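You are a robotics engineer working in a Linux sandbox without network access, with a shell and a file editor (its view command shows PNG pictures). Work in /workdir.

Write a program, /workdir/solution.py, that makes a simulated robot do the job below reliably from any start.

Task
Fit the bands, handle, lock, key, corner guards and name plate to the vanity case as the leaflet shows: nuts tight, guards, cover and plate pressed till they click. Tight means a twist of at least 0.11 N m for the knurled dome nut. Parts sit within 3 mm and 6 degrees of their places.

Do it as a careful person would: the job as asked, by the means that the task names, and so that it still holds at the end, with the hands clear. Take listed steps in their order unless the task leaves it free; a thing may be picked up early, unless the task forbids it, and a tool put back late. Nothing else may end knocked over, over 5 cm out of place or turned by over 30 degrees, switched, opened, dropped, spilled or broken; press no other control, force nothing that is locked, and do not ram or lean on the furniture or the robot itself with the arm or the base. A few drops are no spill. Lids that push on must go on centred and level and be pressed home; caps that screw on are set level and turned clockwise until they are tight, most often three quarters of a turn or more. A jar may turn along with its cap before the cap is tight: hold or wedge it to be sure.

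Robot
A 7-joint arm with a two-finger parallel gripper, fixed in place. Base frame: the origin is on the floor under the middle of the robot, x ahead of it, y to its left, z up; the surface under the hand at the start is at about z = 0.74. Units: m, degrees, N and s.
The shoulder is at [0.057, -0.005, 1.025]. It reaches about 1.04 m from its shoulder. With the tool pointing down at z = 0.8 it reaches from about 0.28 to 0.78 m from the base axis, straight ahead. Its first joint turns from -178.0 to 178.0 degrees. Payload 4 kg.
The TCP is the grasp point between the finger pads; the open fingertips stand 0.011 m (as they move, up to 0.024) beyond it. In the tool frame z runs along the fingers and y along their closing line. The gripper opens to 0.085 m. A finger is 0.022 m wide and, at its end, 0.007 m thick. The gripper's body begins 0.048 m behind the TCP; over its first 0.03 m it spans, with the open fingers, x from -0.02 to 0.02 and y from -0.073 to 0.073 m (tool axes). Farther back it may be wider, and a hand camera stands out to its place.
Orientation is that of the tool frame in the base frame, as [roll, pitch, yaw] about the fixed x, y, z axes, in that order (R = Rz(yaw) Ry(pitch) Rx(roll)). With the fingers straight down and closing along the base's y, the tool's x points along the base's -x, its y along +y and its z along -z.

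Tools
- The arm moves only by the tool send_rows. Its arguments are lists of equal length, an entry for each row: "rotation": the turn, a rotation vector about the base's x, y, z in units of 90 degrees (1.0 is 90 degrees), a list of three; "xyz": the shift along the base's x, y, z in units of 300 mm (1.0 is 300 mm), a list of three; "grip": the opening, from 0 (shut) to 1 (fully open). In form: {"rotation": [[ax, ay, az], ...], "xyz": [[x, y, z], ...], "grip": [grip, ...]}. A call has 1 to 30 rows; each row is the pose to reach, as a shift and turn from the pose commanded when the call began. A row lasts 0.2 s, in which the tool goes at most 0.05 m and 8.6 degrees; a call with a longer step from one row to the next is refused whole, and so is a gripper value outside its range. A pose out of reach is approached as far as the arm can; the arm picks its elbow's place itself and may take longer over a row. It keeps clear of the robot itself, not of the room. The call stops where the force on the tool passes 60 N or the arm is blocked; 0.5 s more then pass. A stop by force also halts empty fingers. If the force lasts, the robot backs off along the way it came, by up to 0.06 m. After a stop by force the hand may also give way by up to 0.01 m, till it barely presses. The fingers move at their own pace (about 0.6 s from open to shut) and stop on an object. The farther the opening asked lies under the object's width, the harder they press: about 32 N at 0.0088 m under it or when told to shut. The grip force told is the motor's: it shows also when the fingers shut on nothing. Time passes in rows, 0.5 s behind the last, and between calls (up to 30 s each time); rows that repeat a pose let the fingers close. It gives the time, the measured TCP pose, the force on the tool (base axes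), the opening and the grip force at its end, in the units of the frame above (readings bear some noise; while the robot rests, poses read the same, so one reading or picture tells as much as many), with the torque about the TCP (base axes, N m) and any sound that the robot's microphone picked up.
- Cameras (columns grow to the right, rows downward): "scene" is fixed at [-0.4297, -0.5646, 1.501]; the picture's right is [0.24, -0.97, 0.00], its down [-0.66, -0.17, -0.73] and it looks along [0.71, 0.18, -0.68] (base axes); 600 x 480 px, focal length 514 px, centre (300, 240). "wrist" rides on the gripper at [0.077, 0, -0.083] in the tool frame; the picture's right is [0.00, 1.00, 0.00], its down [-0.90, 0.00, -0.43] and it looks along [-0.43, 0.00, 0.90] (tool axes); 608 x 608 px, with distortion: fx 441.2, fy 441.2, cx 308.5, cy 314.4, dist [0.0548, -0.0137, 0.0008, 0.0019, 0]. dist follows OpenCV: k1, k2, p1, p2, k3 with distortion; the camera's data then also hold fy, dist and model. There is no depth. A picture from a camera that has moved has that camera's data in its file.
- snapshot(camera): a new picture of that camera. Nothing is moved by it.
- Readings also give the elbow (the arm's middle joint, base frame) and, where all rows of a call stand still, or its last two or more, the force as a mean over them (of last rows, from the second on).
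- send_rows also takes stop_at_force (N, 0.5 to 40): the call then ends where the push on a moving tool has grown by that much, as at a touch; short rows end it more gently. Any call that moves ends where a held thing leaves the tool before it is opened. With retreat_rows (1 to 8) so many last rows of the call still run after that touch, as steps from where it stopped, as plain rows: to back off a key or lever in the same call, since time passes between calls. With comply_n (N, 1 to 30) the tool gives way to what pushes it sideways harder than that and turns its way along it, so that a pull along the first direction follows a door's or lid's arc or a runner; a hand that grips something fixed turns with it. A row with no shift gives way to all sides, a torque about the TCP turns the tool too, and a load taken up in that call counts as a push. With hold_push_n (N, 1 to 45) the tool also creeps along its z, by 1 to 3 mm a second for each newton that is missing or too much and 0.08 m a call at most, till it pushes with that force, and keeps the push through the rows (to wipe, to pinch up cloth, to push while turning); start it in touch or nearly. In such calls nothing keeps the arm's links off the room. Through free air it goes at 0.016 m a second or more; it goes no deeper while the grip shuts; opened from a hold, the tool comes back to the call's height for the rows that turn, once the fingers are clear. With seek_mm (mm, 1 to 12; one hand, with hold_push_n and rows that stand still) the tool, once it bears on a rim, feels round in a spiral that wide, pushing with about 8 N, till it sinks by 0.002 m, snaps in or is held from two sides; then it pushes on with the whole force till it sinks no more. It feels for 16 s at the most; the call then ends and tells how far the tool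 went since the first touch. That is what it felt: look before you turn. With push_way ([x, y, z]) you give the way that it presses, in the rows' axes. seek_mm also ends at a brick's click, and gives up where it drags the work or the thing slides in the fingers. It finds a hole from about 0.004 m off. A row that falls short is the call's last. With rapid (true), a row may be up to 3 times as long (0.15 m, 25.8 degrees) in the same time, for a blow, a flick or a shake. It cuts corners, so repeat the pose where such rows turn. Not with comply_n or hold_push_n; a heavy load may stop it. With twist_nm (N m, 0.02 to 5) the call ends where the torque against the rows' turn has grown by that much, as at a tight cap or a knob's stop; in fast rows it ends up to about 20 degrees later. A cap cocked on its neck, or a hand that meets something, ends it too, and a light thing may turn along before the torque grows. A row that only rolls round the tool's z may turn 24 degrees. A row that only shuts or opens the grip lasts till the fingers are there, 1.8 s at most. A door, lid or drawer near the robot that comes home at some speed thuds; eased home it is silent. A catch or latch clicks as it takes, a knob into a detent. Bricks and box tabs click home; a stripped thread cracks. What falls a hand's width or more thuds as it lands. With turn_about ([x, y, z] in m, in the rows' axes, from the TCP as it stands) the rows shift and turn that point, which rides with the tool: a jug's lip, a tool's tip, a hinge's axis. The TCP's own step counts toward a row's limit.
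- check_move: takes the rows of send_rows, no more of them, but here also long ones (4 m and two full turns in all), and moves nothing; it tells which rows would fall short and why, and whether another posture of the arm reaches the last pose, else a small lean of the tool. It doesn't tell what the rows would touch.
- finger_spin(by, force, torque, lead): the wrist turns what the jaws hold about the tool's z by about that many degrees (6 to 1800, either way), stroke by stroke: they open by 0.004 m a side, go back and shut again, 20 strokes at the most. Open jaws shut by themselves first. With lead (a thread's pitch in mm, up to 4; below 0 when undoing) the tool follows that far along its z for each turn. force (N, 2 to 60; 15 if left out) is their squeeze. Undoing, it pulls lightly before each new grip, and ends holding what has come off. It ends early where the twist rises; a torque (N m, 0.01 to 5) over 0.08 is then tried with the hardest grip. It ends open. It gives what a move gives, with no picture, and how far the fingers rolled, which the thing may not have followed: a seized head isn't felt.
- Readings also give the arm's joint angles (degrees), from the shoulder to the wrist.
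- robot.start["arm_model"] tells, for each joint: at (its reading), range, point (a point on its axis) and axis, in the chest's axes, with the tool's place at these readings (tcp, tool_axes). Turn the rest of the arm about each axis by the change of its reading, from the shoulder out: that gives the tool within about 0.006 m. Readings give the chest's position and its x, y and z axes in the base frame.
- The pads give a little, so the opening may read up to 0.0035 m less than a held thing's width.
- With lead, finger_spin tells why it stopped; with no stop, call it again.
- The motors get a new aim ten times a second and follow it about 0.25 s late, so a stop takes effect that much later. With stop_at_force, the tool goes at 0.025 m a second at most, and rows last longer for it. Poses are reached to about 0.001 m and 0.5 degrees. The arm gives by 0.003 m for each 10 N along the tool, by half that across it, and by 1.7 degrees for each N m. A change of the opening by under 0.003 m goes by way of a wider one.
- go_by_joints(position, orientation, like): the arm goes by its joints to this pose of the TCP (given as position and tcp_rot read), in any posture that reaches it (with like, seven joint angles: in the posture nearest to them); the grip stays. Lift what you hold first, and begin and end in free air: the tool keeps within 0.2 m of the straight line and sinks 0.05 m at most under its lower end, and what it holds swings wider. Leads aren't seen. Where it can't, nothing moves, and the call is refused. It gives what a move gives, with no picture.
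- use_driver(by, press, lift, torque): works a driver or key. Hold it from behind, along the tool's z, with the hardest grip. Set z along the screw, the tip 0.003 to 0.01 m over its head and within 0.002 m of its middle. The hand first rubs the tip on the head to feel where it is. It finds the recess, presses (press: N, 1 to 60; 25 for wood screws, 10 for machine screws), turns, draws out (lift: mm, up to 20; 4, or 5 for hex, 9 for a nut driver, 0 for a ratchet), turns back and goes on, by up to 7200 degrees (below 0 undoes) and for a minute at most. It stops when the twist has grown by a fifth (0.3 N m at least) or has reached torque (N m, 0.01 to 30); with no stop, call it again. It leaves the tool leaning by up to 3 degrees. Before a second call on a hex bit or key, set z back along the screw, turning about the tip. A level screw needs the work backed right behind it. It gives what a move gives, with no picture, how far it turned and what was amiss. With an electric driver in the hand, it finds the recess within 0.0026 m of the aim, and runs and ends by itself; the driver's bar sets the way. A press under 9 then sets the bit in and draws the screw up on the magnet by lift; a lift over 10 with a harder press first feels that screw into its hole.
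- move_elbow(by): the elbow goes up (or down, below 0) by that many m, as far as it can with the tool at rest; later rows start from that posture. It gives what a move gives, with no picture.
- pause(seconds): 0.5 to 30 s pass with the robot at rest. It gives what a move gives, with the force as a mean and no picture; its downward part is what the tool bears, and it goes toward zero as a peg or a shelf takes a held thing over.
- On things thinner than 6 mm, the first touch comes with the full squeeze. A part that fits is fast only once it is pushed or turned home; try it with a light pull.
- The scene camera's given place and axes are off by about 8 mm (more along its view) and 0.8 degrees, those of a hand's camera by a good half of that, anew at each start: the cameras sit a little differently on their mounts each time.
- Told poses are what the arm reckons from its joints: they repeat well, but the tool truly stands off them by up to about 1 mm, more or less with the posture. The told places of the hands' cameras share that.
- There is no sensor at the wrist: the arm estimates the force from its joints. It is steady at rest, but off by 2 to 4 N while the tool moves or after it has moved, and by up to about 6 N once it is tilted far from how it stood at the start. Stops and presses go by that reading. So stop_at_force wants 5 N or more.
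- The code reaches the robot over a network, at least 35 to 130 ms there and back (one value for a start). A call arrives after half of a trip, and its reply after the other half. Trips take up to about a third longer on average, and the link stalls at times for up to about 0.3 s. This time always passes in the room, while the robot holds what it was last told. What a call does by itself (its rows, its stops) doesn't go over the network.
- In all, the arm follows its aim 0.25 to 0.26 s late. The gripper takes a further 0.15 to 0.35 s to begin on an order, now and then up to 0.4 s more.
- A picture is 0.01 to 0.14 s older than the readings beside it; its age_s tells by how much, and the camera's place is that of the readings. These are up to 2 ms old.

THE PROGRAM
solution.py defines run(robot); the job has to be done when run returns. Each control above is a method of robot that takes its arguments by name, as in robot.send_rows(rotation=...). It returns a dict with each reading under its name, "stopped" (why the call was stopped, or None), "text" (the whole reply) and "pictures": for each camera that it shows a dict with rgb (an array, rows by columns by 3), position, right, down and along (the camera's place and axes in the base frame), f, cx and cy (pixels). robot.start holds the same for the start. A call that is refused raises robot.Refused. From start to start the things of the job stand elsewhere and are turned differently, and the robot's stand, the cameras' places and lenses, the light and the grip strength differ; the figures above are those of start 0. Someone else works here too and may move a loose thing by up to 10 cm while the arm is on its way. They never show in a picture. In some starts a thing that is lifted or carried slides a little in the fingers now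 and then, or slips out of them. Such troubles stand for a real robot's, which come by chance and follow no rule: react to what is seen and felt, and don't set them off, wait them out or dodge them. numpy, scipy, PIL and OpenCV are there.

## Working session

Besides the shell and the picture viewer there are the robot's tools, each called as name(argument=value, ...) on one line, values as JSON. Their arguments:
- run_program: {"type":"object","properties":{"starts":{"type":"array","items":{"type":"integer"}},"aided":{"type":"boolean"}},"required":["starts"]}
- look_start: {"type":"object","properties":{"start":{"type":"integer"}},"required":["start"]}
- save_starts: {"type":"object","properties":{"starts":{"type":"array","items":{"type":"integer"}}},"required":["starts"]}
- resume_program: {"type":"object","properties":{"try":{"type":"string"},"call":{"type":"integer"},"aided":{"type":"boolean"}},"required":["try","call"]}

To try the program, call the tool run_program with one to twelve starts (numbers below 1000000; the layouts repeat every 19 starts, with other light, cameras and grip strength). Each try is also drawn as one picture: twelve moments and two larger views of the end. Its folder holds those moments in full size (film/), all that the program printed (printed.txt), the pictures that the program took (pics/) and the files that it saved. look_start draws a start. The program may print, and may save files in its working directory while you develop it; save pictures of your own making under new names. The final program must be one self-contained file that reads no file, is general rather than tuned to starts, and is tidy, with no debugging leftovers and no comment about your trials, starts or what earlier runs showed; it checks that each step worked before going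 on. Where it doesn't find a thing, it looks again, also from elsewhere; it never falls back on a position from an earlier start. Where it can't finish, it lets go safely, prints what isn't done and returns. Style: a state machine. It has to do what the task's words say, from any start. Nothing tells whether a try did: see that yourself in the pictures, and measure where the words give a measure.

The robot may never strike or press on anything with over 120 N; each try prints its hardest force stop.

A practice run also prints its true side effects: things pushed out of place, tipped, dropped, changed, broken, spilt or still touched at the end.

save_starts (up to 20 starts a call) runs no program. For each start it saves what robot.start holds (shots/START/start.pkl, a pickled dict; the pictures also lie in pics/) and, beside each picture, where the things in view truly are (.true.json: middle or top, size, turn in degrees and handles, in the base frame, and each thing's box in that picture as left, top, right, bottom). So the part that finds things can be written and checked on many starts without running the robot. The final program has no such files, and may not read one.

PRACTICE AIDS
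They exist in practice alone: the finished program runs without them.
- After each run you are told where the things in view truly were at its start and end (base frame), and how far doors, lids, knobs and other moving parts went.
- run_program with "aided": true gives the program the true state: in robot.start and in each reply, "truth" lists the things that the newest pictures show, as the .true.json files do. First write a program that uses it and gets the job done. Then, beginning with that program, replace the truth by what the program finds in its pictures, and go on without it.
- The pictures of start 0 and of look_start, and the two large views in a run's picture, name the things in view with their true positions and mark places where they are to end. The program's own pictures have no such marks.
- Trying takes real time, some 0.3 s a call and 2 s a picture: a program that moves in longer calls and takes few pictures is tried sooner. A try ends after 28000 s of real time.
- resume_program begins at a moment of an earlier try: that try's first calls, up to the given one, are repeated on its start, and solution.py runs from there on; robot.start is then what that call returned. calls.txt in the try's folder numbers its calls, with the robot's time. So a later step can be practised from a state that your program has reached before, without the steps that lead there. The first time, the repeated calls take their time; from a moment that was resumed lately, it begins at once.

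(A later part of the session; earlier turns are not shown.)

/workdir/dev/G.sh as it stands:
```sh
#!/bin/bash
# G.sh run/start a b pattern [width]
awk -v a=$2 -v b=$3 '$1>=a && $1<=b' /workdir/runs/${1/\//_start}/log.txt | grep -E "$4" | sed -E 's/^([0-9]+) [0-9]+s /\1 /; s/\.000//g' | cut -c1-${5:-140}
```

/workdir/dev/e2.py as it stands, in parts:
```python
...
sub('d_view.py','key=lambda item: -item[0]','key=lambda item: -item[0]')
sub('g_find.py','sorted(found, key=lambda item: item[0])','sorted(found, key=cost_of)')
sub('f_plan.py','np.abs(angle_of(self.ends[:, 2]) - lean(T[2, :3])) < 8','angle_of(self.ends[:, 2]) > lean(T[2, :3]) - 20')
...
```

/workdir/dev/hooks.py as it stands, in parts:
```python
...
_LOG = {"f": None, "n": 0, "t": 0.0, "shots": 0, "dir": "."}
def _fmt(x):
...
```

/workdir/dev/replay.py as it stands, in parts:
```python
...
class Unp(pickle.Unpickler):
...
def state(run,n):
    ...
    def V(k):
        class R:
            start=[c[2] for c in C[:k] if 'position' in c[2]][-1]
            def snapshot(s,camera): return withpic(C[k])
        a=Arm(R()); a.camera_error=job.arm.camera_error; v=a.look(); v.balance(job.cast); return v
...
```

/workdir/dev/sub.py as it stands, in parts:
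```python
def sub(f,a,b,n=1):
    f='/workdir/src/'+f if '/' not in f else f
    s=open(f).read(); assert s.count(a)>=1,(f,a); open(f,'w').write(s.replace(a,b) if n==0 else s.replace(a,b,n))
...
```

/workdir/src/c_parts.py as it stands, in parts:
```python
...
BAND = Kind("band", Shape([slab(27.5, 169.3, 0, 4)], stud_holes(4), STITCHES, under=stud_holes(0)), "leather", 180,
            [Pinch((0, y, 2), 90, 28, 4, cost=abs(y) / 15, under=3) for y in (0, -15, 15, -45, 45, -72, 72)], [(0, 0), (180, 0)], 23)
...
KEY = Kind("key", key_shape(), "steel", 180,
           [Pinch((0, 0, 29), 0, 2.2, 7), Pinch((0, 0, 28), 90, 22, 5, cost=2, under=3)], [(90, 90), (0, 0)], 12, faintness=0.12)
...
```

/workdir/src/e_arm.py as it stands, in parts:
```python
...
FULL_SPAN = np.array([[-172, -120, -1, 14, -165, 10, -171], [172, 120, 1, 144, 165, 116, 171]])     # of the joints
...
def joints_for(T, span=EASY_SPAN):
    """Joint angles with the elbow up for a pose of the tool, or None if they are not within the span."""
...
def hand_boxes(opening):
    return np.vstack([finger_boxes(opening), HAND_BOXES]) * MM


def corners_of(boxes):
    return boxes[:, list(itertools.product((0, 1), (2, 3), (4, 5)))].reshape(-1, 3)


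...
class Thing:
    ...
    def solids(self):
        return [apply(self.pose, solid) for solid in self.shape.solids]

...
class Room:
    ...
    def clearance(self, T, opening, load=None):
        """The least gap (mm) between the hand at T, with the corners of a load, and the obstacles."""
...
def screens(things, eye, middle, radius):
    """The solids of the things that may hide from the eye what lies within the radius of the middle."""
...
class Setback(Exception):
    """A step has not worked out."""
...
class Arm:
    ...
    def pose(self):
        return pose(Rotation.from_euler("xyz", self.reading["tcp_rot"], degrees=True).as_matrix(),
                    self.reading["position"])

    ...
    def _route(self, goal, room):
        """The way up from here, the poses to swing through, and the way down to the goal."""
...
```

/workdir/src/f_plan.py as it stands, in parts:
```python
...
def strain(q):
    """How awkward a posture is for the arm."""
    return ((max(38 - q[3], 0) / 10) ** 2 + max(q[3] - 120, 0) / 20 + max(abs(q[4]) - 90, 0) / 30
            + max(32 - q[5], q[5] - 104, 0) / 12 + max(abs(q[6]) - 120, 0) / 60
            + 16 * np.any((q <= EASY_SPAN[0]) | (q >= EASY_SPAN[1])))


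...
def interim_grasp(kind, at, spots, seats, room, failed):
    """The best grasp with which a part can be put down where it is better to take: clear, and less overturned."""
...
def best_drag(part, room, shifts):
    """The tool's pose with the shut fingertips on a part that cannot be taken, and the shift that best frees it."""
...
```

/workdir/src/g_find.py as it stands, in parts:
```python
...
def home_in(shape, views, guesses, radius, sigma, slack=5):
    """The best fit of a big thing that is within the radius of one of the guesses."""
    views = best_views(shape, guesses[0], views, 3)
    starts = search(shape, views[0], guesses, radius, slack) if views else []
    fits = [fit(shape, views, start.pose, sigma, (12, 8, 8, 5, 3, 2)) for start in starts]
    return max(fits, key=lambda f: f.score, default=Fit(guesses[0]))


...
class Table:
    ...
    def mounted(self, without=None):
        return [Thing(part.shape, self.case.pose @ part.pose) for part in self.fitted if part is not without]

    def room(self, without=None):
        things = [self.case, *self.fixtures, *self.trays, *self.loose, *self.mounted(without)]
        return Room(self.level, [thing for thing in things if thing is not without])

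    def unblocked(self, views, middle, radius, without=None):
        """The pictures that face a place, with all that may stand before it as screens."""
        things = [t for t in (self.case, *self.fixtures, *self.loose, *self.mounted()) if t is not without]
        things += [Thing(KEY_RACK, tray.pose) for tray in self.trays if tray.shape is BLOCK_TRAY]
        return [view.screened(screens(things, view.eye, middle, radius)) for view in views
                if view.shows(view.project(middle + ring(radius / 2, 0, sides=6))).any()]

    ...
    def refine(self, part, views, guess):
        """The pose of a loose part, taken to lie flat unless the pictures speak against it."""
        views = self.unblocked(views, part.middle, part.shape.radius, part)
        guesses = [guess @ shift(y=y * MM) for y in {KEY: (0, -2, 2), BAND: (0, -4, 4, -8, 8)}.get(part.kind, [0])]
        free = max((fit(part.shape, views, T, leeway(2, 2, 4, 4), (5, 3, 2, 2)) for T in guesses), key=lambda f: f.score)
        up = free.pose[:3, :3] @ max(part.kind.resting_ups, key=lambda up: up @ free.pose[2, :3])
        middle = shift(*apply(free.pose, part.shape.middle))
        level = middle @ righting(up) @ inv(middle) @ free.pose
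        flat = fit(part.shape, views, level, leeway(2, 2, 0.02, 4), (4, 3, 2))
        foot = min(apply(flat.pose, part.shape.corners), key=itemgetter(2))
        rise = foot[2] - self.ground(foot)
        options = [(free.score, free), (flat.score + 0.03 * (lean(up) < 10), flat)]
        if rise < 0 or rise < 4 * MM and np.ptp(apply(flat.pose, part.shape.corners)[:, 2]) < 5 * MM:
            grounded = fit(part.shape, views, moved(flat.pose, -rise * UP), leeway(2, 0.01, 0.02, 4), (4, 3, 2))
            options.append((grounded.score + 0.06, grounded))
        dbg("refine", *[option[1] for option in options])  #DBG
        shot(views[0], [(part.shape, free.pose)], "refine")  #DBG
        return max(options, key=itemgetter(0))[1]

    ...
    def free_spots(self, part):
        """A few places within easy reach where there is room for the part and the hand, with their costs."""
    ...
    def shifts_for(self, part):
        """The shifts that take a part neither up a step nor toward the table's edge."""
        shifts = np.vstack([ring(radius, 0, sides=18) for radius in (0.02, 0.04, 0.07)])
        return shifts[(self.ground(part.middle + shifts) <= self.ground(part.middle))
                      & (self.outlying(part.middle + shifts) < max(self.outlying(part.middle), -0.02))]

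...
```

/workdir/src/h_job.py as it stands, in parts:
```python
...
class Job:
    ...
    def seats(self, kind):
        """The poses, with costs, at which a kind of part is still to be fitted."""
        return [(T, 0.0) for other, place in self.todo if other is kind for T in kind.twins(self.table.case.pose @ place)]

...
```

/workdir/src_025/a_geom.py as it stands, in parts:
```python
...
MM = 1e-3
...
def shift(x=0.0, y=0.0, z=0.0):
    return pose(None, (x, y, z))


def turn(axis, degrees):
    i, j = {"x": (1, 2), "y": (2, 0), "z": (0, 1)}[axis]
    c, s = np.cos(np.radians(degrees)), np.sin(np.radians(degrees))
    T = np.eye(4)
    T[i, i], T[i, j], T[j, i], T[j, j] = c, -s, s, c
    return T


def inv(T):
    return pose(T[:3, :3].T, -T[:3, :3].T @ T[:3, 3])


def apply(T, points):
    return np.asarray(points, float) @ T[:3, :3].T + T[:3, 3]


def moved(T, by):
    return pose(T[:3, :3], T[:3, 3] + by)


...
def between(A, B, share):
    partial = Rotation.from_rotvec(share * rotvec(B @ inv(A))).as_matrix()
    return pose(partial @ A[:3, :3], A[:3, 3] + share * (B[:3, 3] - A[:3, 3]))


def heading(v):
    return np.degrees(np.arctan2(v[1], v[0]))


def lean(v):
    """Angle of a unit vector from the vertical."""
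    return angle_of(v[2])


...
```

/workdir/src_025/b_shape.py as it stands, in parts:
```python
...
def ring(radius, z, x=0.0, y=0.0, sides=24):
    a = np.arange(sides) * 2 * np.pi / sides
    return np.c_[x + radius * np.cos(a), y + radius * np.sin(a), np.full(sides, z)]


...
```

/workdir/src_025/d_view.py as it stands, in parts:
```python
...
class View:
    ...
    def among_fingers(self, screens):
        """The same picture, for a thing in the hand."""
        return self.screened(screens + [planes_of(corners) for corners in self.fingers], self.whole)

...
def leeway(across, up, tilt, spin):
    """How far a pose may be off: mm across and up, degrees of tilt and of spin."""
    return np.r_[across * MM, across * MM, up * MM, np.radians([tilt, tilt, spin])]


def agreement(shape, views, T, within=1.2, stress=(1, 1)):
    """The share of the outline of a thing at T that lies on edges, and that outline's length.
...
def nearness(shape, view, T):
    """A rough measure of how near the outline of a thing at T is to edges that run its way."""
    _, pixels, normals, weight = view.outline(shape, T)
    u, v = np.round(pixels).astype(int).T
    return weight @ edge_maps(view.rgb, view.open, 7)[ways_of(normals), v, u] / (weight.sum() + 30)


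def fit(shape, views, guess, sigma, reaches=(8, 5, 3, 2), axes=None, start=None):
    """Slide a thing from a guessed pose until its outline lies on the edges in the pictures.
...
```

View /workdir/pics/a.png

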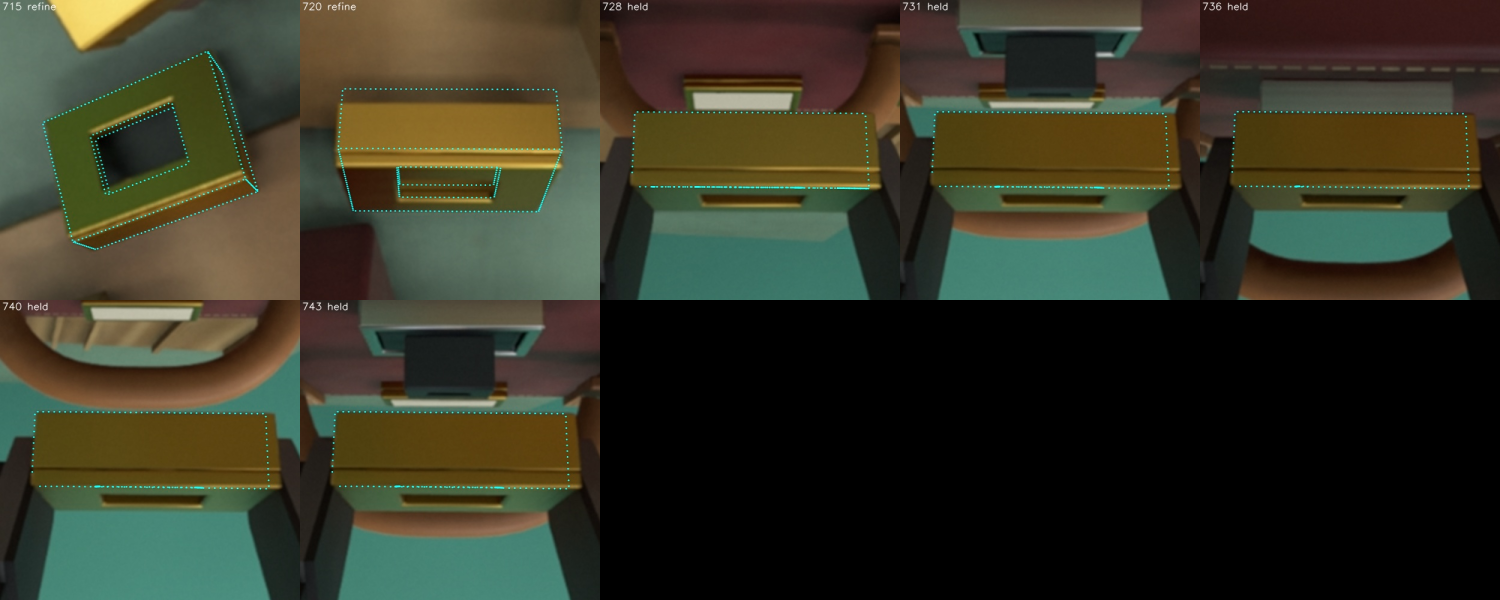

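```bash
cd /workdir && cat src/d_view.py | sed -n '/^def leeway/,$p' | head -190
```

```text
def leeway(across, up, tilt, spin):
    """How far a pose may be off: mm across and up, degrees of tilt and of spin."""
    return np.r_[across * MM, across * MM, up * MM, np.radians([tilt, tilt, spin])]


def agreement(shape, views, T, within=1.2, stress=(1, 1)):
    """The share of the outline of a thing at T that lies on edges, and that outline's length.

    stress is how much the edges count that face along the picture's rows and along its columns.
    """
    on_edge = length = 0.0
    for view in views:
        seen, pixels, normals, weight = view.outline(shape, T)
        if len(seen):
            offset, clear = view.edges_near(pixels, normals, shape.bright[seen], 3)
            weight = weight * np.linalg.norm(normals * stress, axis=1)
            on_edge += np.sum(weight * clear * np.exp(-0.5 * (offset / within) ** 2))
            length += weight.sum()
    return on_edge / max(length, 1.0), length


def nearness(shape, view, T):
    """A rough measure of how near the outline of a thing at T is to edges that run its way."""
    _, pixels, normals, weight = view.outline(shape, T)
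    u, v = np.round(pixels).astype(int).T
    return weight @ edge_maps(view.rgb, view.open, 7)[ways_of(normals), v, u] / (weight.sum() + 30)


def fit(shape, views, guess, sigma, reaches=(8, 5, 3, 2), axes=None, start=None):
    """Slide a thing from a guessed pose until its outline lies on the edges in the pictures.

    sigma is the leeway of the guess, taken in the frame axes (at first the base's, through the thing).
    """
    axes = shift(*apply(guess, shape.middle)) if axes is None else axes
    local = inv(axes) @ guess
    step = np.zeros(6)
    if start is not None:
        away = inv(axes) @ start @ inv(local)
        step = np.r_[away[:3, 3], rotvec(away)]
    prior = np.diag(1 / np.square(sigma))
    for reach in reaches:
        here = axes @ nudge(step)
        nearby = [axes @ nudge(step + d) for d in np.eye(6) * 1e-5]
        rows = []
        for view in views:
            seen, pixels, normals, weight = view.outline(shape, here @ local)
            if len(seen) < 4:
                continue
            offset, clear = view.edges_near(pixels, normals, shape.bright[seen], reach)
            points = apply(local, shape.point[seen])
            slopes = np.einsum("kij,ij->ik", view.project(np.array([apply(T, points) for T in nearby])) - pixels, normals)
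            rows.append(np.c_[slopes / 1e-5, offset, weight * clear])
        if not rows:
            break
        table = np.vstack(rows)
        slopes, offset, weight = table[:, :6], table[:, 6], table[:, 7] * EDGE_WORTH
        change = np.zeros(6)
        for scale in (1.0, 0.6, 0.4, 0.3, 0.3):
            trust = weight / (1 + ((offset - slopes @ change) / (scale * reach)) ** 2) ** 1.5
            normal_matrix = slopes.T @ (slopes * trust[:, None]) + prior
            change = np.linalg.solve(normal_matrix, slopes.T @ (trust * offset) - prior @ step)
        step = step + change
    T = axes @ nudge(step) @ local
    return Fit(T, *agreement(shape, views, T))


EDGE_WORTH = 0.5


def votes(maps, pixels, layers, size):
    """For each shift of the pixels by up to size, the sum over them of their layers of the maps."""
    total = np.zeros(size[::-1], np.uint16)
    for (u, v), layer in zip(np.round(pixels).astype(int).tolist(), layers.tolist()):
        patch = maps[layer, max(v, 0):max(v + size[1], 0), max(u, 0):max(u + size[0], 0)]
        top, left = max(-v, 0), max(-u, 0)
        total[top:top + patch.shape[0], left:left + patch.shape[1]] += patch
    return total


def stencil(shape, view, T, count):
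    """So many pixels spread evenly along the outline of a thing at T, and the ways that it faces there."""
    _, pixels, normals, weight = view.outline(shape, T)
    even = np.searchsorted(np.cumsum(weight), (np.arange(count * (len(weight) > 7)) + 0.5) / count * weight.sum())
    return pixels[even], ways_of(normals[even])


def distinct(shape, fits, count):
    """The best few of the fits that differ from each other."""
    chosen = []
    for found in sorted(fits, key=lambda f: -f.score):
        if len(chosen) < count and all(distance > 0.3 * shape.radius or angle > 20
                                       for distance, angle in (gap(found.pose, other.pose) for other in chosen)):
            chosen.append(found)
    return chosen


def search(shape, view, guesses, radius, slack=3, count=3, mask=None):
    """Shift each guessed pose sideways by up to radius (m); give the few that lie best on edges within the mask."""
    maps = edge_maps(view.rgb, view.open if mask is None else mask, slack)
    fits = []
    for T in guesses:
        pixels, ways = stencil(shape, view, T, 90)
        middle = apply(T, shape.middle)
        span = int(radius * view.scale(middle)) + 1
        _, best, _, place = cv2.minMaxLoc(votes(maps, pixels - span, ways, (2 * span + 1,) * 2))
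        if best:
            fits.append(Fit(moved(T, view.on_level(view.project(middle) + place - span, middle[2]) - middle), best))
    return distinct(shape, fits, count)


def hunt(shape, views, patches, attitudes, places, floor, count):
    """Try a thing in each attitude with its middle at each place; give the few poses that all pictures agree on best.

    Its outline should lie on edges, its inside on the patches of its colour, and its foot not under the floor.
    """
    boards, inner = [], shape.inner_points(20)
    for view, patch in zip(views, patches):
        slack = 2 * round(max(0.0015, shape.radius / 30) * view.scale(places.mean(axis=0))) + 1
        maps = np.vstack([edge_maps(view.rgb, view.open, slack), [cv2.blur(255 * patch, (slack, slack))]])
        cells = np.round(view.project(places) / 2).astype(int)
        corner, size = cells.min(axis=0), np.ptp(cells, axis=0) + 1
        boards.append((view.screened([], np.ones_like(view.open)), maps[:, ::2, ::2].copy(), corner, tuple(size),
                       (cells - corner) @ (1, size[0])))
    fits, middle, heights = [], places.mean(axis=0), np.float32(places[:, 2] - floor)
    for attitude in attitudes:
        T, total = moved(attitude, middle), 0
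        for view, maps, corner, size, cells in boards:
            pixels, ways = stencil(shape, view, T, 60)
            pixels = np.vstack([pixels, view.project(apply(T, inner))]) - view.project(middle)
            total = total + votes(maps, pixels / 2 + corner, np.r_[ways, [DIRECTIONS] * len(inner)], size).take(cells)
        total *= heights > -apply(attitude, shape.corners)[:, 2].min() - 0.12 * shape.radius
        fits.append(Fit(moved(attitude, places[total.argmax()]), float(total.max())))
    return distinct(shape, fits, count)
```

```bash
cd /workdir && cat > /tmp/a.py <<'EOF'
from tr import *
job=state('025_start22',716); lib._LOG['print']=False; part=job.part; t=job.table
vs=[job.V(k) for k in job.shots if 708<k<=720]; print(len(vs))
vs=t.unblocked(vs,part.middle,part.shape.radius,part)
m=shift(*part.shape.middle)
for ax,a in itertools.product('xy',(0,-6,6,-12,12)):
    f=fit(part.shape,vs,part.pose@m@turn(ax,a)@inv(m),leeway(2,2,4,4),(5,3,2,2)); print(ax,a,'%.2f %d'%(f.score,f.length),ps(f.pose))
job=state('025_start22',727); part=job.part; view=job.V(728); pinch=job.grasp.pinch
guess = view.tool @ job.held
middle = apply(guess, part.shape.middle)
view = view.among_fingers(screens([job.table.case, *job.table.mounted()], view.eye, middle, part.shape.radius))
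axes = view.tool @ shift(*(job.held @ pinch.axes)[:3, 3])
R=[]
for x,z,a in itertools.product(range(-9, 10, 3), range(-6, 7, 3), (-24, -14, -6, 0, 6, 14, 24)):
    T=axes @ shift(x * MM, 0, z * MM) @ turn("y", a) @ inv(axes) @ guess
    f=fit(part.shape, [view], T, np.r_[3 * MM, 0.5 * MM, 1.5 * MM, np.radians([.3, 6, .3])], axes=axes)
    R.append((agreement(part.shape,[view],f.pose,2.5,(.3,1)),f.score,f.length,nearness(part.shape,view,T),(x,z,a),lib._fmt(inv(axes) @ f.pose @ inv(guess) @ axes)))
N=sorted([-r[3] for r in R])
for r in sorted(R,key=lambda r:-r[0][0])[:6]+sorted(R,key=lambda r:-r[0][0]*r[0][1])[:6]+[r for r in R if r[4]==(0,0,0)]: print(np.round(r[0],2),'%.2f %d near %.0f rank %d'%(*r[1:4],N.index(-r[3])),*r[4:])
EOF
./py /tmp/a.py
```

```text
3
x 0 0.52 2083 [372.5 -138.9 746.0] yaw -0.0 tilt 25.6
x -6 0.49 2058 [372.5 -139.0 746.8] yaw -0.0 tilt 28.8
x 6 0.52 2030 [372.5 -138.9 746.0] yaw 0.0 tilt 25.7
x -12 0.74 2023 [372.8 -139.2 748.1] yaw 0.0 tilt 33.4
x 12 0.36 2269 [372.2 -138.4 746.8] yaw 0.3 tilt 12.7
y 0 0.52 2083 [372.5 -138.9 746.0] yaw -0.0 tilt 25.6
y -6 0.52 2030 [372.5 -138.9 746.0] yaw -0.0 tilt 25.7
y 6 0.52 2030 [372.5 -138.9 746.0] yaw 0.0 tilt 25.7
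y -12 0.34 2004 [373.3 -138.7 746.4] yaw 3.7 tilt 27.3
y 12 0.38 1981 [370.5 -139.0 745.9] yaw -2.9 tilt 30.0
[  0.9  657.04] 0.81 743 near 182 rank 7 (0, 3, 14) [1.74 0.02 -0.31 | -0.1 17.0 -0.0]
[  0.89 609.77] 0.77 686 near 185 rank 4 (-3, 6, 14) [-0.68 -0.75 2.92 | -0.1 16.9 -0.0]
[  0.87 512.85] 0.75 599 near 182 rank 6 (0, 6, 24) [1.93 0.00 0.20 | -0.1 18.7 0.0]
[  0.87 513.6 ] 0.75 600 near 195 rank 0 (3, 0, 24) [2.01 0.00 0.08 | -0.1 18.7 0.0]
[  0.86 514.15] 0.75 601 near 171 rank 9 (6, -3, 24) [2.07 0.01 -0.01 | -0.1 18.7 0.0]
[  0.85 587.18] 0.69 673 near 144 rank 39 (0, 3, 24) [3.1 -0.0 1.3 y0.0 t24.8]
[  0.9  657.04] 0.81 743 near 182 rank 7 (0, 3, 14) [1.74 0.02 -0.31 | -0.1 17.0 -0.0]
[  0.7  829.44] 0.57 923 near 149 rank 31 (6, -6, 24) [6.7 1.1 -5.5 y0.8 t24.8]
[  0.82 665.27] 0.74 766 near 155 rank 26 (0, -3, 0) [0.09 -0.01 -2.58 | -0.0 7.1 0.1]
[  0.82 664.9 ] 0.73 766 near 164 rank 14 (-3, 0, 6) [0.06 -0.02 -2.53 | -0.0 7.1 0.1]
[  0.82 665.24] 0.73 766 near 191 rank 2 (0, -3, 6) [0.10 -0.01 -2.57 | -0.0 7.2 0.1]
[  0.89 609.77] 0.77 686 near 185 rank 4 (-3, 6, 14) [-0.68 -0.75 2.92 | -0.1 16.9 -0.0]
[  0.59 745.19] 0.53 872 near 159 rank 17 (0, 0, 0) [1.17 0.04 -1.71 | -0.1 1.7 0.0]
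```

```bash
cd /workdir && cat > /tmp/e.py <<'EOF'
from sub import *
between('g_find.py','''        views = self.unblocked(views, part.middle, part.shape.radius, part)
        guesses = [guess @''','''        up = free.pose[:3, :3] @ max(''','''        def best_from(guesses):
            return max((fit(part.shape, views, T, leeway(2, 2, 4, 4), (5, 3, 2, 2)) for T in guesses), key=score_of)

        views = self.unblocked(views, part.middle, part.shape.radius, part)
        free = best_from(guess @ shift(y=y * MM) for y in {KEY: (0, -2, 2), BAND: (0, -4, 4, -8, 8)}.get(part.kind, [0]))
        if free.score < 0.7 - part.kind.faintness:
            middle = shift(*part.shape.middle)
            tilted = best_from(free.pose @ middle @ turn(axis, a) @ inv(middle) for axis in "xy" for a in (-12, -7, 7, 12))
            free = tilted if tilted.score > free.score + 0.08 else free
''')
sub('g_find.py','key=lambda f: f.score,','key=score_of,',0)
EOF
./py /tmp/e.py; cat src/a_geom.py | head -40; grep -n "lambda \w*: -\?\w*.score" src/*.py | cut -c1-170; cat > /tmp/a.py <<'EOF'
from tr import *
import time
job=state('025_start28',765); t=job.table; part=job.part; lib._LOG['print']=False
L=t.fixtures[1].pose
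for by in list(t.shifts_for(part))+list(ring(0.02,0,sides=8)):
  if np.linalg.norm(by)<0.05:
    t0=time.time()
    try: T,by=best_drag(part,t.room(part),[by]); print(by.round(3),ps(T),'%.0f'%heading(T[:3,2]),joints_for(T,FULL_SPAN).round(),'%.1f %.1fs'%(t.room(part).clearance(T,0),time.time()-t0))
    except Setback: print(by.round(3),'no')
EOF
./py /tmp/a.py
```

```text
import contextlib
import copy
import itertools
from dataclasses import dataclass, field
from enum import Enum, auto
from operator import itemgetter

import cv2
import numpy as np
from scipy.optimize import least_squares
from scipy.spatial import ConvexHull, cKDTree
from scipy.spatial.transform import Rotation

MM = 1e-3
UP = np.array([0.0, 0.0, 1.0])
cost_of = itemgetter(0)


# ---------------------------------------------------------------- poses (4 x 4 matrices)

def unit(v):
    v = np.asarray(v, float)
    return v / np.maximum(np.linalg.norm(v, axis=-1, keepdims=True), 1e-12)


def pose(rotation=None, position=(0, 0, 0)):
    T = np.eye(4)
    if rotation is not None:
        T[:3, :3] = rotation
    T[:3, 3] = position
    return T


def shift(x=0.0, y=0.0, z=0.0):
    return pose(None, (x, y, z))


def turn(axis, degrees):
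    i, j = {"x": (1, 2), "y": (2, 0), "z": (0, 1)}[axis]
    c, s = np.cos(np.radians(degrees)), np.sin(np.radians(degrees))
src/d_view.py:319:    for found in sorted(fits, key=lambda f: -f.score):
src/g_find.py:399:        for part in sorted(parts, key=lambda part: -part.score):
src/g_find.py:411:        self.loose.sort(key=lambda part: part.score)
src/h_job.py:206:        found = max(fits, key=lambda f: f.score + 0.03 * (f is fits[0]))
src/h_job.py:266:        self.part = max(parts, key=lambda part: part.score - 0.2 * len(part.failed) + 9 * self.table.on_case(part))
[-0.003  0.02   0.   ] no
[-0.01   0.017  0.   ] no
[-0.015  0.013  0.   ] no
[-0.019  0.007  0.   ] no
[-0.02  0.    0.  ] no
[-0.019 -0.007  0.   ] no
[-0.015 -0.013  0.   ] no
[-0.007  0.039  0.   ] no
[-0.02   0.035  0.   ] no
[-0.031  0.026  0.   ] no
[-0.038  0.014  0.   ] no
[-0.04  0.    0.  ] no
[-0.038 -0.014  0.   ] no
[-0.031 -0.026  0.   ] no
[0.02 0.   0.  ] no
[0.014 0.014 0.   ] no
[0.   0.02 0.  ] no
[-0.014  0.014  0.   ] no
[-0.02  0.    0.  ] no
[-0.014 -0.014  0.   ] no
[-0.   -0.02  0.  ] no
[ 0.014 -0.014  0.   ] no
```

```bash
cd /workdir && cat > /tmp/e.py <<'EOF'
from sub import *
sub('a_geom.py','import itemgetter','import attrgetter, itemgetter')
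sub('a_geom.py','cost_of = itemgetter(0)','cost_of = itemgetter(0)\nscore_of = attrgetter("score")')
sub('d_view.py','key=lambda f: -f.score','key=score_of, reverse=True')
sub('g_find.py','key=lambda part: -part.score','key=score_of, reverse=True')
sub('g_find.py','key=lambda part: part.score','key=score_of')
EOF
./py /tmp/e.py; cat > /tmp/a.py <<'EOF'
from tr import *
job=state('025_start28',765); t=job.table; part=job.part; lib._LOG['print']=False
room=t.room(part); hand=corners_of(hand_boxes(0)); top=np.r_[part.middle[:2],part.solids[0][:,2].max()]; R=[]
for tilt,bearing,spin in itertools.product(range(25,76,5),range(0,360,10),range(0,360,15)):
    T = turn("z", bearing) @ turn("y", 180 + tilt) @ turn("z", spin); corners = apply(T, hand)
    T = moved(T, top - corners[corners[:, 2] < corners[:, 2].min() + 0.5 * MM].mean(axis=0))
    q=joints_for(T,FULL_SPAN)
    if q is not None: R.append((min(room.clearance(T,0),room.clearance(T@shift(z=-.035),0)),room.clearance(T,0),tilt,bearing,spin,q.round(),joints_for(T@shift(z=-.035),FULL_SPAN) is None))
print(len(R))
for r in sorted(R,key=lambda r:-r[0])[:8]: print(r)
EOF
./py /tmp/a.py
```

```text
1186
(np.float64(13.793113231187391), np.float64(14.09937560648654), 70, 200, 345, array([  -7.,   87.,    0.,   34., -108.,   27.,  134.]), False)
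(np.float64(5.870163766786105), np.float64(5.870163766786105), 70, 210, 330, array([ -8.,  93.,   0.,  16., -81.,  36., 124.]), False)
(np.float64(5.644246426866575), np.float64(10.477360032404972), 70, 190, 345, array([  -4.,   82.,    0.,   46., -142.,   22.,  164.]), True)
(np.float64(4.764904964694436), np.float64(4.764904964694436), 75, 210, 330, array([ -9.,  92.,   0.,  21., -96.,  37., 139.]), False)
(np.float64(3.197355060891801), np.float64(3.197355060891801), 45, 220, 120, array([ -7.,  79.,   0.,  31., -46.,  46., -48.]), False)
(np.float64(1.808646243055094), np.float64(1.808646243055094), 65, 230, 345, array([-14.,  90.,   0.,  20., -73.,  58., 115.]), False)
(np.float64(1.7405834215898155), np.float64(1.7405834215898155), 45, 220, 90, array([ -7.,  81.,   0.,  26., -44.,  48., -20.]), False)
(np.float64(1.7192752566771787), np.float64(1.7192752566771787), 40, 220, 90, array([ -6.,  84.,   0.,  16., -34.,  55., -31.]), False)
```

```bash
cd /workdir && cat > /tmp/e.py <<'EOF'
from sub import *
between('f_plan.py','''    hand = corners_of(hand_boxes(0))
''','''    raise Setback(f"there is no way to get at''','''    def workable(T):
        poses = T, T @ shift(z=-0.035)
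        return all(joints_for(B, FULL_SPAN) is not None for B in poses) and all(room.clearance(B, 0) > 1.5 for B in poses)

    tops = [np.r_[solid[:, :2].mean(axis=0), solid[:, 2].max()] for solid in part.solids]
    top = min(tops, key=lambda top: np.linalg.norm((top - part.middle)[:2]) - top[2])
    hand, touches = corners_of(hand_boxes(0)), []
    for tilt, bearing in itertools.product((0, 15, 30, 38, 45, 55), range(0, 360, 10)):
        for spin in range(0, 360, 30 if tilt else 360):
            T = turn("z", bearing) @ turn("y", 180 + tilt) @ turn("z", spin)
            corners = apply(T, hand)
            T = moved(T, top - corners[corners[:, 2] < corners[:, 2].min() + 0.5 * MM].mean(axis=0))
            if workable(T):
                touches.append((tilt + 3 * strain(joints_for(T, FULL_SPAN)) + 10 * (spin % 90 > 0), T))
    for by, (_, T) in itertools.product(sorted(shifts, key=drawback), sorted(touches, key=cost_of)[:100]):
        if workable(moved(T, by / 2)) and workable(moved(T, by)):
            return T, by
''')
EOF
./py /tmp/e.py; cat > /tmp/a.py <<'EOF'
from tr import *
import time
job=state('025_start28',765); t=job.table; part=job.part; lib._LOG['print']=False
for i in range(4):
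    t0=time.time()
    g=interim_grasp(part.kind, part.pose, t.free_spots(part), job.seats(part.kind), t.room(part), []); print(g and g.cost, time.time()-t0)
    if g: break
    T,by=best_drag(part,t.room(part),t.shifts_for(part)); print(ps(T),lean(-T[:3,2]),heading(T[:3,2]),by,joints_for(T,FULL_SPAN),t.room(part).clearance(T,0),time.time()-t0)
    job.arm.reading=dict(job.arm.reading,gripper_width=0)
    print([len(x) for x in job.arm._route(T@shift(z=-0.035),t.room())])
    part.pose=moved(part.pose,by)
job=state('025_start22',716); lib._LOG['print']=True
job.table.refine(job.part,[job.V(k) for k in job.shots if 708<k<=716],job.part.pose)
EOF
./py /tmp/a.py; dev/G.sh 025/32 0 2000 'SETBACK'; dev/G.sh 025/37 835 870 'match|ransack|SETB|stock|<'; grep -A22 "stock" runs/025_start37/log.txt | grep barrel
```

```text
None 2.270054578781128
[928.8 56.2 783.2] yaw -72.2 tilt 135.0 44.999999999999986 40.0 [-0.054 -0.045  0.   ] [ -6.867  78.07    0.     32.394 -46.281  45.561 -46.745] 3.2539245780909694 2.4115490913391113
[3, 1, 3]
2.9191367945771027 0.6453554630279541
0 0s refine Fit(0.70 1353 [372.8 -139.2 748.1 y0.0 t33.4]) Fit(0.32 1459 [372.38 -135.93 747.16 | 0.0 0.0 -0.1]) Fit(0.33 1467 [372.63 -135.04 748.83 | 0.0 0.0 -1.8])
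293 SETBACK PICK bridge the fingers have missed the bridge
330 SETBACK INSPECT bridge the bridge is not where it was
845 match lock barrel Fit(-0.02 988 [317.1 -548.0 790.9 y-134.7 t171.1])
845 SETBACK INSPECT lock barrel the lock barrel is not where it was
852 ransack lock barrel Fit(0.81 1017 [396.73 -525.40 741.39 | -0.0 -0.3 -0.8])
862 match lock barrel Fit(0.72 1663 [396.9 -524.8 740.9 y179.9 t1.6])
   <lock barrel 0.77 [338.05 -551.56 740.10 | -1.1 -0.4 -0.1]> 
```

```bash
cd /workdir && cat dev/build.sh && grep -v '#DBG$' -n src/*.py | awk -F: '{l=$0; sub(/^[^:]*:[^:]*:/,"",l); if (length(l)>120) print}' 
```

```text
#!/bin/bash
# build.sh dev|final
cd /workdir
if [ "$1" = final ]; then cat src/*.py | grep -v '#DBG' > solution.py; else cat src/*.py dev/hooks.py $2 > solution.py; fi
python3 -m py_compile solution.py && wc -l solution.py
src/c_parts.py:116:             [(42.2, 45), (131, 180), (131, 270), (116, 45), (146, 225), (90, 0), (90, 90), (90, 180), (90, 270)], 18, "press")
src/c_parts.py:119:            [Pinch((0, y, 2), 90, 28, 4, cost=abs(y) / 15, under=3) for y in (0, -15, 15, -45, 45, -72, 72)], [(0, 0), (180, 0)], 23)
src/c_parts.py:121:                              + [slab(21.7, 19.7, 0, 3.3)], stud_holes(7.75), under=stud_holes(0), spacing=1), "steel", 180,
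src/c_parts.py:122:              [Pinch((0, 0, 2), 90, 22, 4, under=3), Pinch((0, 0, 4), 0, 78, 4, cost=3)], [(0, 0), (180, 0), (90, 0)], 19)
src/c_parts.py:124:              [Pinch((0, 0, 40.5), 0, 14, 9, cost=abs(roll) / 30, flat=False, roll=roll, bite=2) for roll in range(-75, 91, 15)]
src/c_parts.py:126:                 for s in (1, -1) for x, z, width, roll in ((66, 4, 47.5, 0), (46.2, 14.4, 17, 21), (40.6, 24.5, 17, 37))],
src/c_parts.py:128:BRIDGE = Kind("bridge", Shape([slab(19.8, 77.6, 0, 3.5), np.vstack([slab(14, 19.4, 3.5, 10.5), slab(11, 16.4, 3.5, 12)])],
src/c_parts.py:131:               Pinch((0, 0, 2), 90, 20, 2, cost=1), Pinch((0, 0, 2), 0, 78, 4, cost=4)], [(0, 0), (180, 0), (113, 0)], 11)
src/c_parts.py:133:NUT = Kind("nut", Shape([lathe([(8.93, 0), (8.93, 9), (6.6, 12.65), (3.8, 14.7), (2, 15.6)])], under=[ring(2.9, 0)], spacing=1), "brass", 0,
src/c_parts.py:138:               Pinch((0, 0, 5), 90, 30, 5, cost=2), Pinch((0, 0, 5), 0, 18, 5, cost=2)], [(0, 0), (96, 90), (115, 0), (180, 0)], 10)
src/c_parts.py:139:PLATE = Kind("name plate", Shape([slab(49.4, 23.2, 0, 6.45)], [frame(42.2, 16.3, 7.2)], under=[frame(45, 19, 0)], spacing=1), "label", 180,
src/c_parts.py:140:             [Pinch((0, 0, 4), 0, 24, 3), Pinch((0, 0, 4), 90, 50, 3, cost=0.5)], [(0, 0), (180, 90), (90, 90)], 3, "press")
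src/c_parts.py:141:COVER = Kind("lock cover", Shape(walls(42.3, 30.4, 37, 25, 0, 10.4) + walls(42.3, 30.4, 20.7, 14.85, 10.4, 13.4), spacing=1), "brass", 180,
src/c_parts.py:142:             [Pinch((0, 0, 8), 0, 31, 5), Pinch((0, 0, 8), 90, 43, 5, cost=0.3)], [(0, 0), (180, 90), (90, 90), (90, 0)], 21, "press")
src/c_parts.py:144:           [Pinch((0, 0, 29), 0, 2.2, 7), Pinch((0, 0, 28), 90, 22, 5, cost=2, under=3)], [(90, 90), (0, 0)], 12, faintness=0.12)
src/c_parts.py:155:             + [frame(44.4, 18.4, 2.8, 0, PLATE_Y), frame(36.3, 24.3, 9.45, 0, LOCK_Y), frame(30.9, 18.9, 9.45, 0, LOCK_Y)],
src/c_parts.py:162:RAIL_TRAY = Shape([BOARD] + [slab(229, width, 9, 18, 0, y) for y, width in ((-104.8, 7.7), (-20, 7.7), (57.9, 5.8), (93.8, 5.8))],
src/c_parts.py:188:    + [(BARREL, seat(0, LOCK_Y, 0)), (PLATE, seat(0, PLATE_Y, 0)), (COVER, seat(0, LOCK_Y, 0)), (KEY, seat(0, LOCK_Y, 9))])
src/d_view.py:156:                brass=self._patches(brass), label=self._patches((yellow - np.maximum(red, 0) > 0.33) | pale | (light > 5.45)),
src/d_view.py:280:            slopes = np.einsum("kij,ij->ik", view.project(np.array([apply(T, points) for T in nearby])) - pixels, normals)
src/e_arm.py:297:                        and all(gap(A, B)[0] < MM or self._short_way(A, B, room, margin) for A, B in zip(way, way[1:]))):
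src/e_arm.py:313:                    if room.clearance(tool_at(q), self.opening, self.load) > 40 and self._free_swing(q, drawn_in(q), room):
src/f_plan.py:157:        harm = np.where(self.usual, 0, np.where(gain, 4, 11) + angle_of(self.ends[:, 2]) / 40) + swings / 25 + falls / 0.025
src/f_plan.py:235:        return all(joints_for(B, FULL_SPAN) is not None for B in poses) and all(room.clearance(B, 0) > 1.5 for B in poses)
src/g_find.py:81:    outside = np.vstack([on_board(itertools.product((-230, 230), heights)), [(-20, y, 0) for y in range(-200, 201, 50)]])
src/g_find.py:94:        fits = [(home_in(shape, views, guesses, 0.025, leeway(10, 0.5, 0.1, 3)), shape) for shape in (RAIL_TRAY, BLOCK_TRAY)]
src/g_find.py:107:        errors = [inv(level @ nudge(x[6:])) @ view.tool @ CAMERA_MOUNT @ nudge(x[:6]) @ C for view, C in zip(views, seen)]
src/g_find.py:222:        fits = [right_way_up(kind, views, fit(kind.shape, views, T, leeway(6, 6, 6, 8), (10, 8, 5, 3, 2))) for T in starts]
src/g_find.py:284:        free = best_from(guess @ shift(y=y * MM) for y in {KEY: (0, -2, 2), BAND: (0, -4, 4, -8, 8)}.get(part.kind, [0]))
src/g_find.py:287:            tilted = best_from(free.pose @ middle @ turn(axis, a) @ inv(middle) for axis in "xy" for a in (-12, -7, 7, 12))
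src/g_find.py:373:                found = fit(kind.shape, [view.screened(tray.planes) for view in views], place, leeway(1.5, 0.5, 2, 2), (4, 3, 2))
src/g_find.py:378:        return [(tray, tray.pose @ TRAY_SEATS[kind]) for tray in self.trays if tray.shape is BLOCK_TRAY and kind in TRAY_SEATS]
src/g_find.py:383:        for blot in sorted(self.blots(views, kind.material), key=lambda blot: abs(np.log(blot.size / kind.shape.radius / 2))):
src/g_find.py:406:            kinds = [kind for kind in dict.fromkeys(k for k, _ in LEAFLET_STEPS[len(self.fitted):]) if kind.material == material]
src/h_job.py:144:        view = view.among_fingers(screens([self.table.case, *self.table.mounted()], view.eye, middle, part.shape.radius))
src/h_job.py:151:            return fit(part.shape, [view], T, np.r_[along * MM, 0.5 * MM, deep * MM, np.radians([play, swing, play])], axes=axes)
src/h_job.py:156:        fits = [(fit_from(guess, 1, 0.05, 0.2), 0.11 * pinch.flat), (fit_from(guess, 2, 0.4, 3 if part.kind.symmetry else 0.3), 0.07)]
src/h_job.py:240:                guesses = [moved(case, z * UP) @ turn("z", a + b) for z in (0, -0.008, 0.008) for a in (0, 180) for b in (0, -2, 2)]
src/h_job.py:301:        found = Fit(part.pose) if part.fallen else table.match(part.kind, self.views, part.middle, 0.01, part, part.pose)
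src/h_job.py:316:        return [(T, 0.0) for other, place in self.todo if other is kind for T in kind.twins(self.table.case.pose @ place)]
src/h_job.py:334:            grasp = interim_grasp(part.kind, part.pose, table.free_spots(part), self.seats(part.kind), room, part.failed) or direct
src/h_job.py:383:        share, length = agreement(part.shape, table.unblocked([view], part.middle, part.shape.radius, part), found.pose, 2)
src/h_job.py:396:        overlap = (apply(part.pose, part.shape.corners)[:, 2].max() - apply(take, corners_of(hand_boxes(width)))[:, 2].min()) / MM
src/h_job.py:429:        self.let_go(next((spare for spare in (26, 18, 11) if room.clearance(arm.pose, min(width + spare, WIDE_OPEN)) > 0.3), LET_GO))
src/h_job.py:612:            if part.kind is KEY and self.reviews < 3 and (found.score < 0.4 or gap(off, np.eye(4))[1] > TOLERANCE[1] - 1):
```

```bash
cd /workdir && ls && wc -l src/*.py && cat dev/build.sh && grep -v '#DBG$' -n src/*.py | awk -F: '{l=$0; sub(/^[^:]*:[^:]*:/,"",l); if (length(l)>120) print $1":"$2": "length(l)}' | tr '\n' ' '
```

```text
__pycache__
dev
pics
py
runs
shots
solution.py
src
src_020
src_021
src_022
src_025
start0
    99 src/a_geom.py
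   117 src/b_shape.py
   190 src/c_parts.py
   364 src/d_view.py
   365 src/e_arm.py
   302 src/f_plan.py
   446 src/g_find.py
   675 src/h_job.py
  2558 total
#!/bin/bash
# build.sh dev|final
cd /workdir
if [ "$1" = final ]; then cat src/*.py | grep -v '#DBG' > solution.py; else cat src/*.py dev/hooks.py $2 > solution.py; fi
python3 -m py_compile solution.py && wc -l solution.py
src/c_parts.py:116: 127 src/c_parts.py:119: 133 src/c_parts.py:121: 124 src/c_parts.py:122: 122 src/c_parts.py:124: 128 src/c_parts.py:126: 123 src/c_parts.py:128: 122 src/c_parts.py:131: 122 src/c_parts.py:133: 140 src/c_parts.py:138: 132 src/c_parts.py:139: 139 src/c_parts.py:140: 124 src/c_parts.py:141: 139 src/c_parts.py:142: 134 src/c_parts.py:144: 129 src/c_parts.py:155: 124 src/c_parts.py:162: 130 src/c_parts.py:188: 123 src/d_view.py:156: 126 src/d_view.py:280: 122 src/e_arm.py:297: 121 src/e_arm.py:313: 123 src/f_plan.py:157: 124 src/f_plan.py:235: 122 src/g_find.py:81: 121 src/g_find.py:94: 125 src/g_find.py:107: 122 src/g_find.py:222: 123 src/g_find.py:284: 121 src/g_find.py:287: 123 src/g_find.py:373: 129 src/g_find.py:378: 127 src/g_find.py:383: 126 src/g_find.py:406: 129 src/h_job.py:144: 121 src/h_job.py:151: 129 src/h_job.py:156: 134 src/h_job.py:240: 132 src/h_job.py:301: 121 src/h_job.py:316: 122 src/h_job.py:334: 131 src/h_job.py:383: 123 src/h_job.py:396: 130 src/h_job.py:429: 133 src/h_job.py:612: 122 
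```

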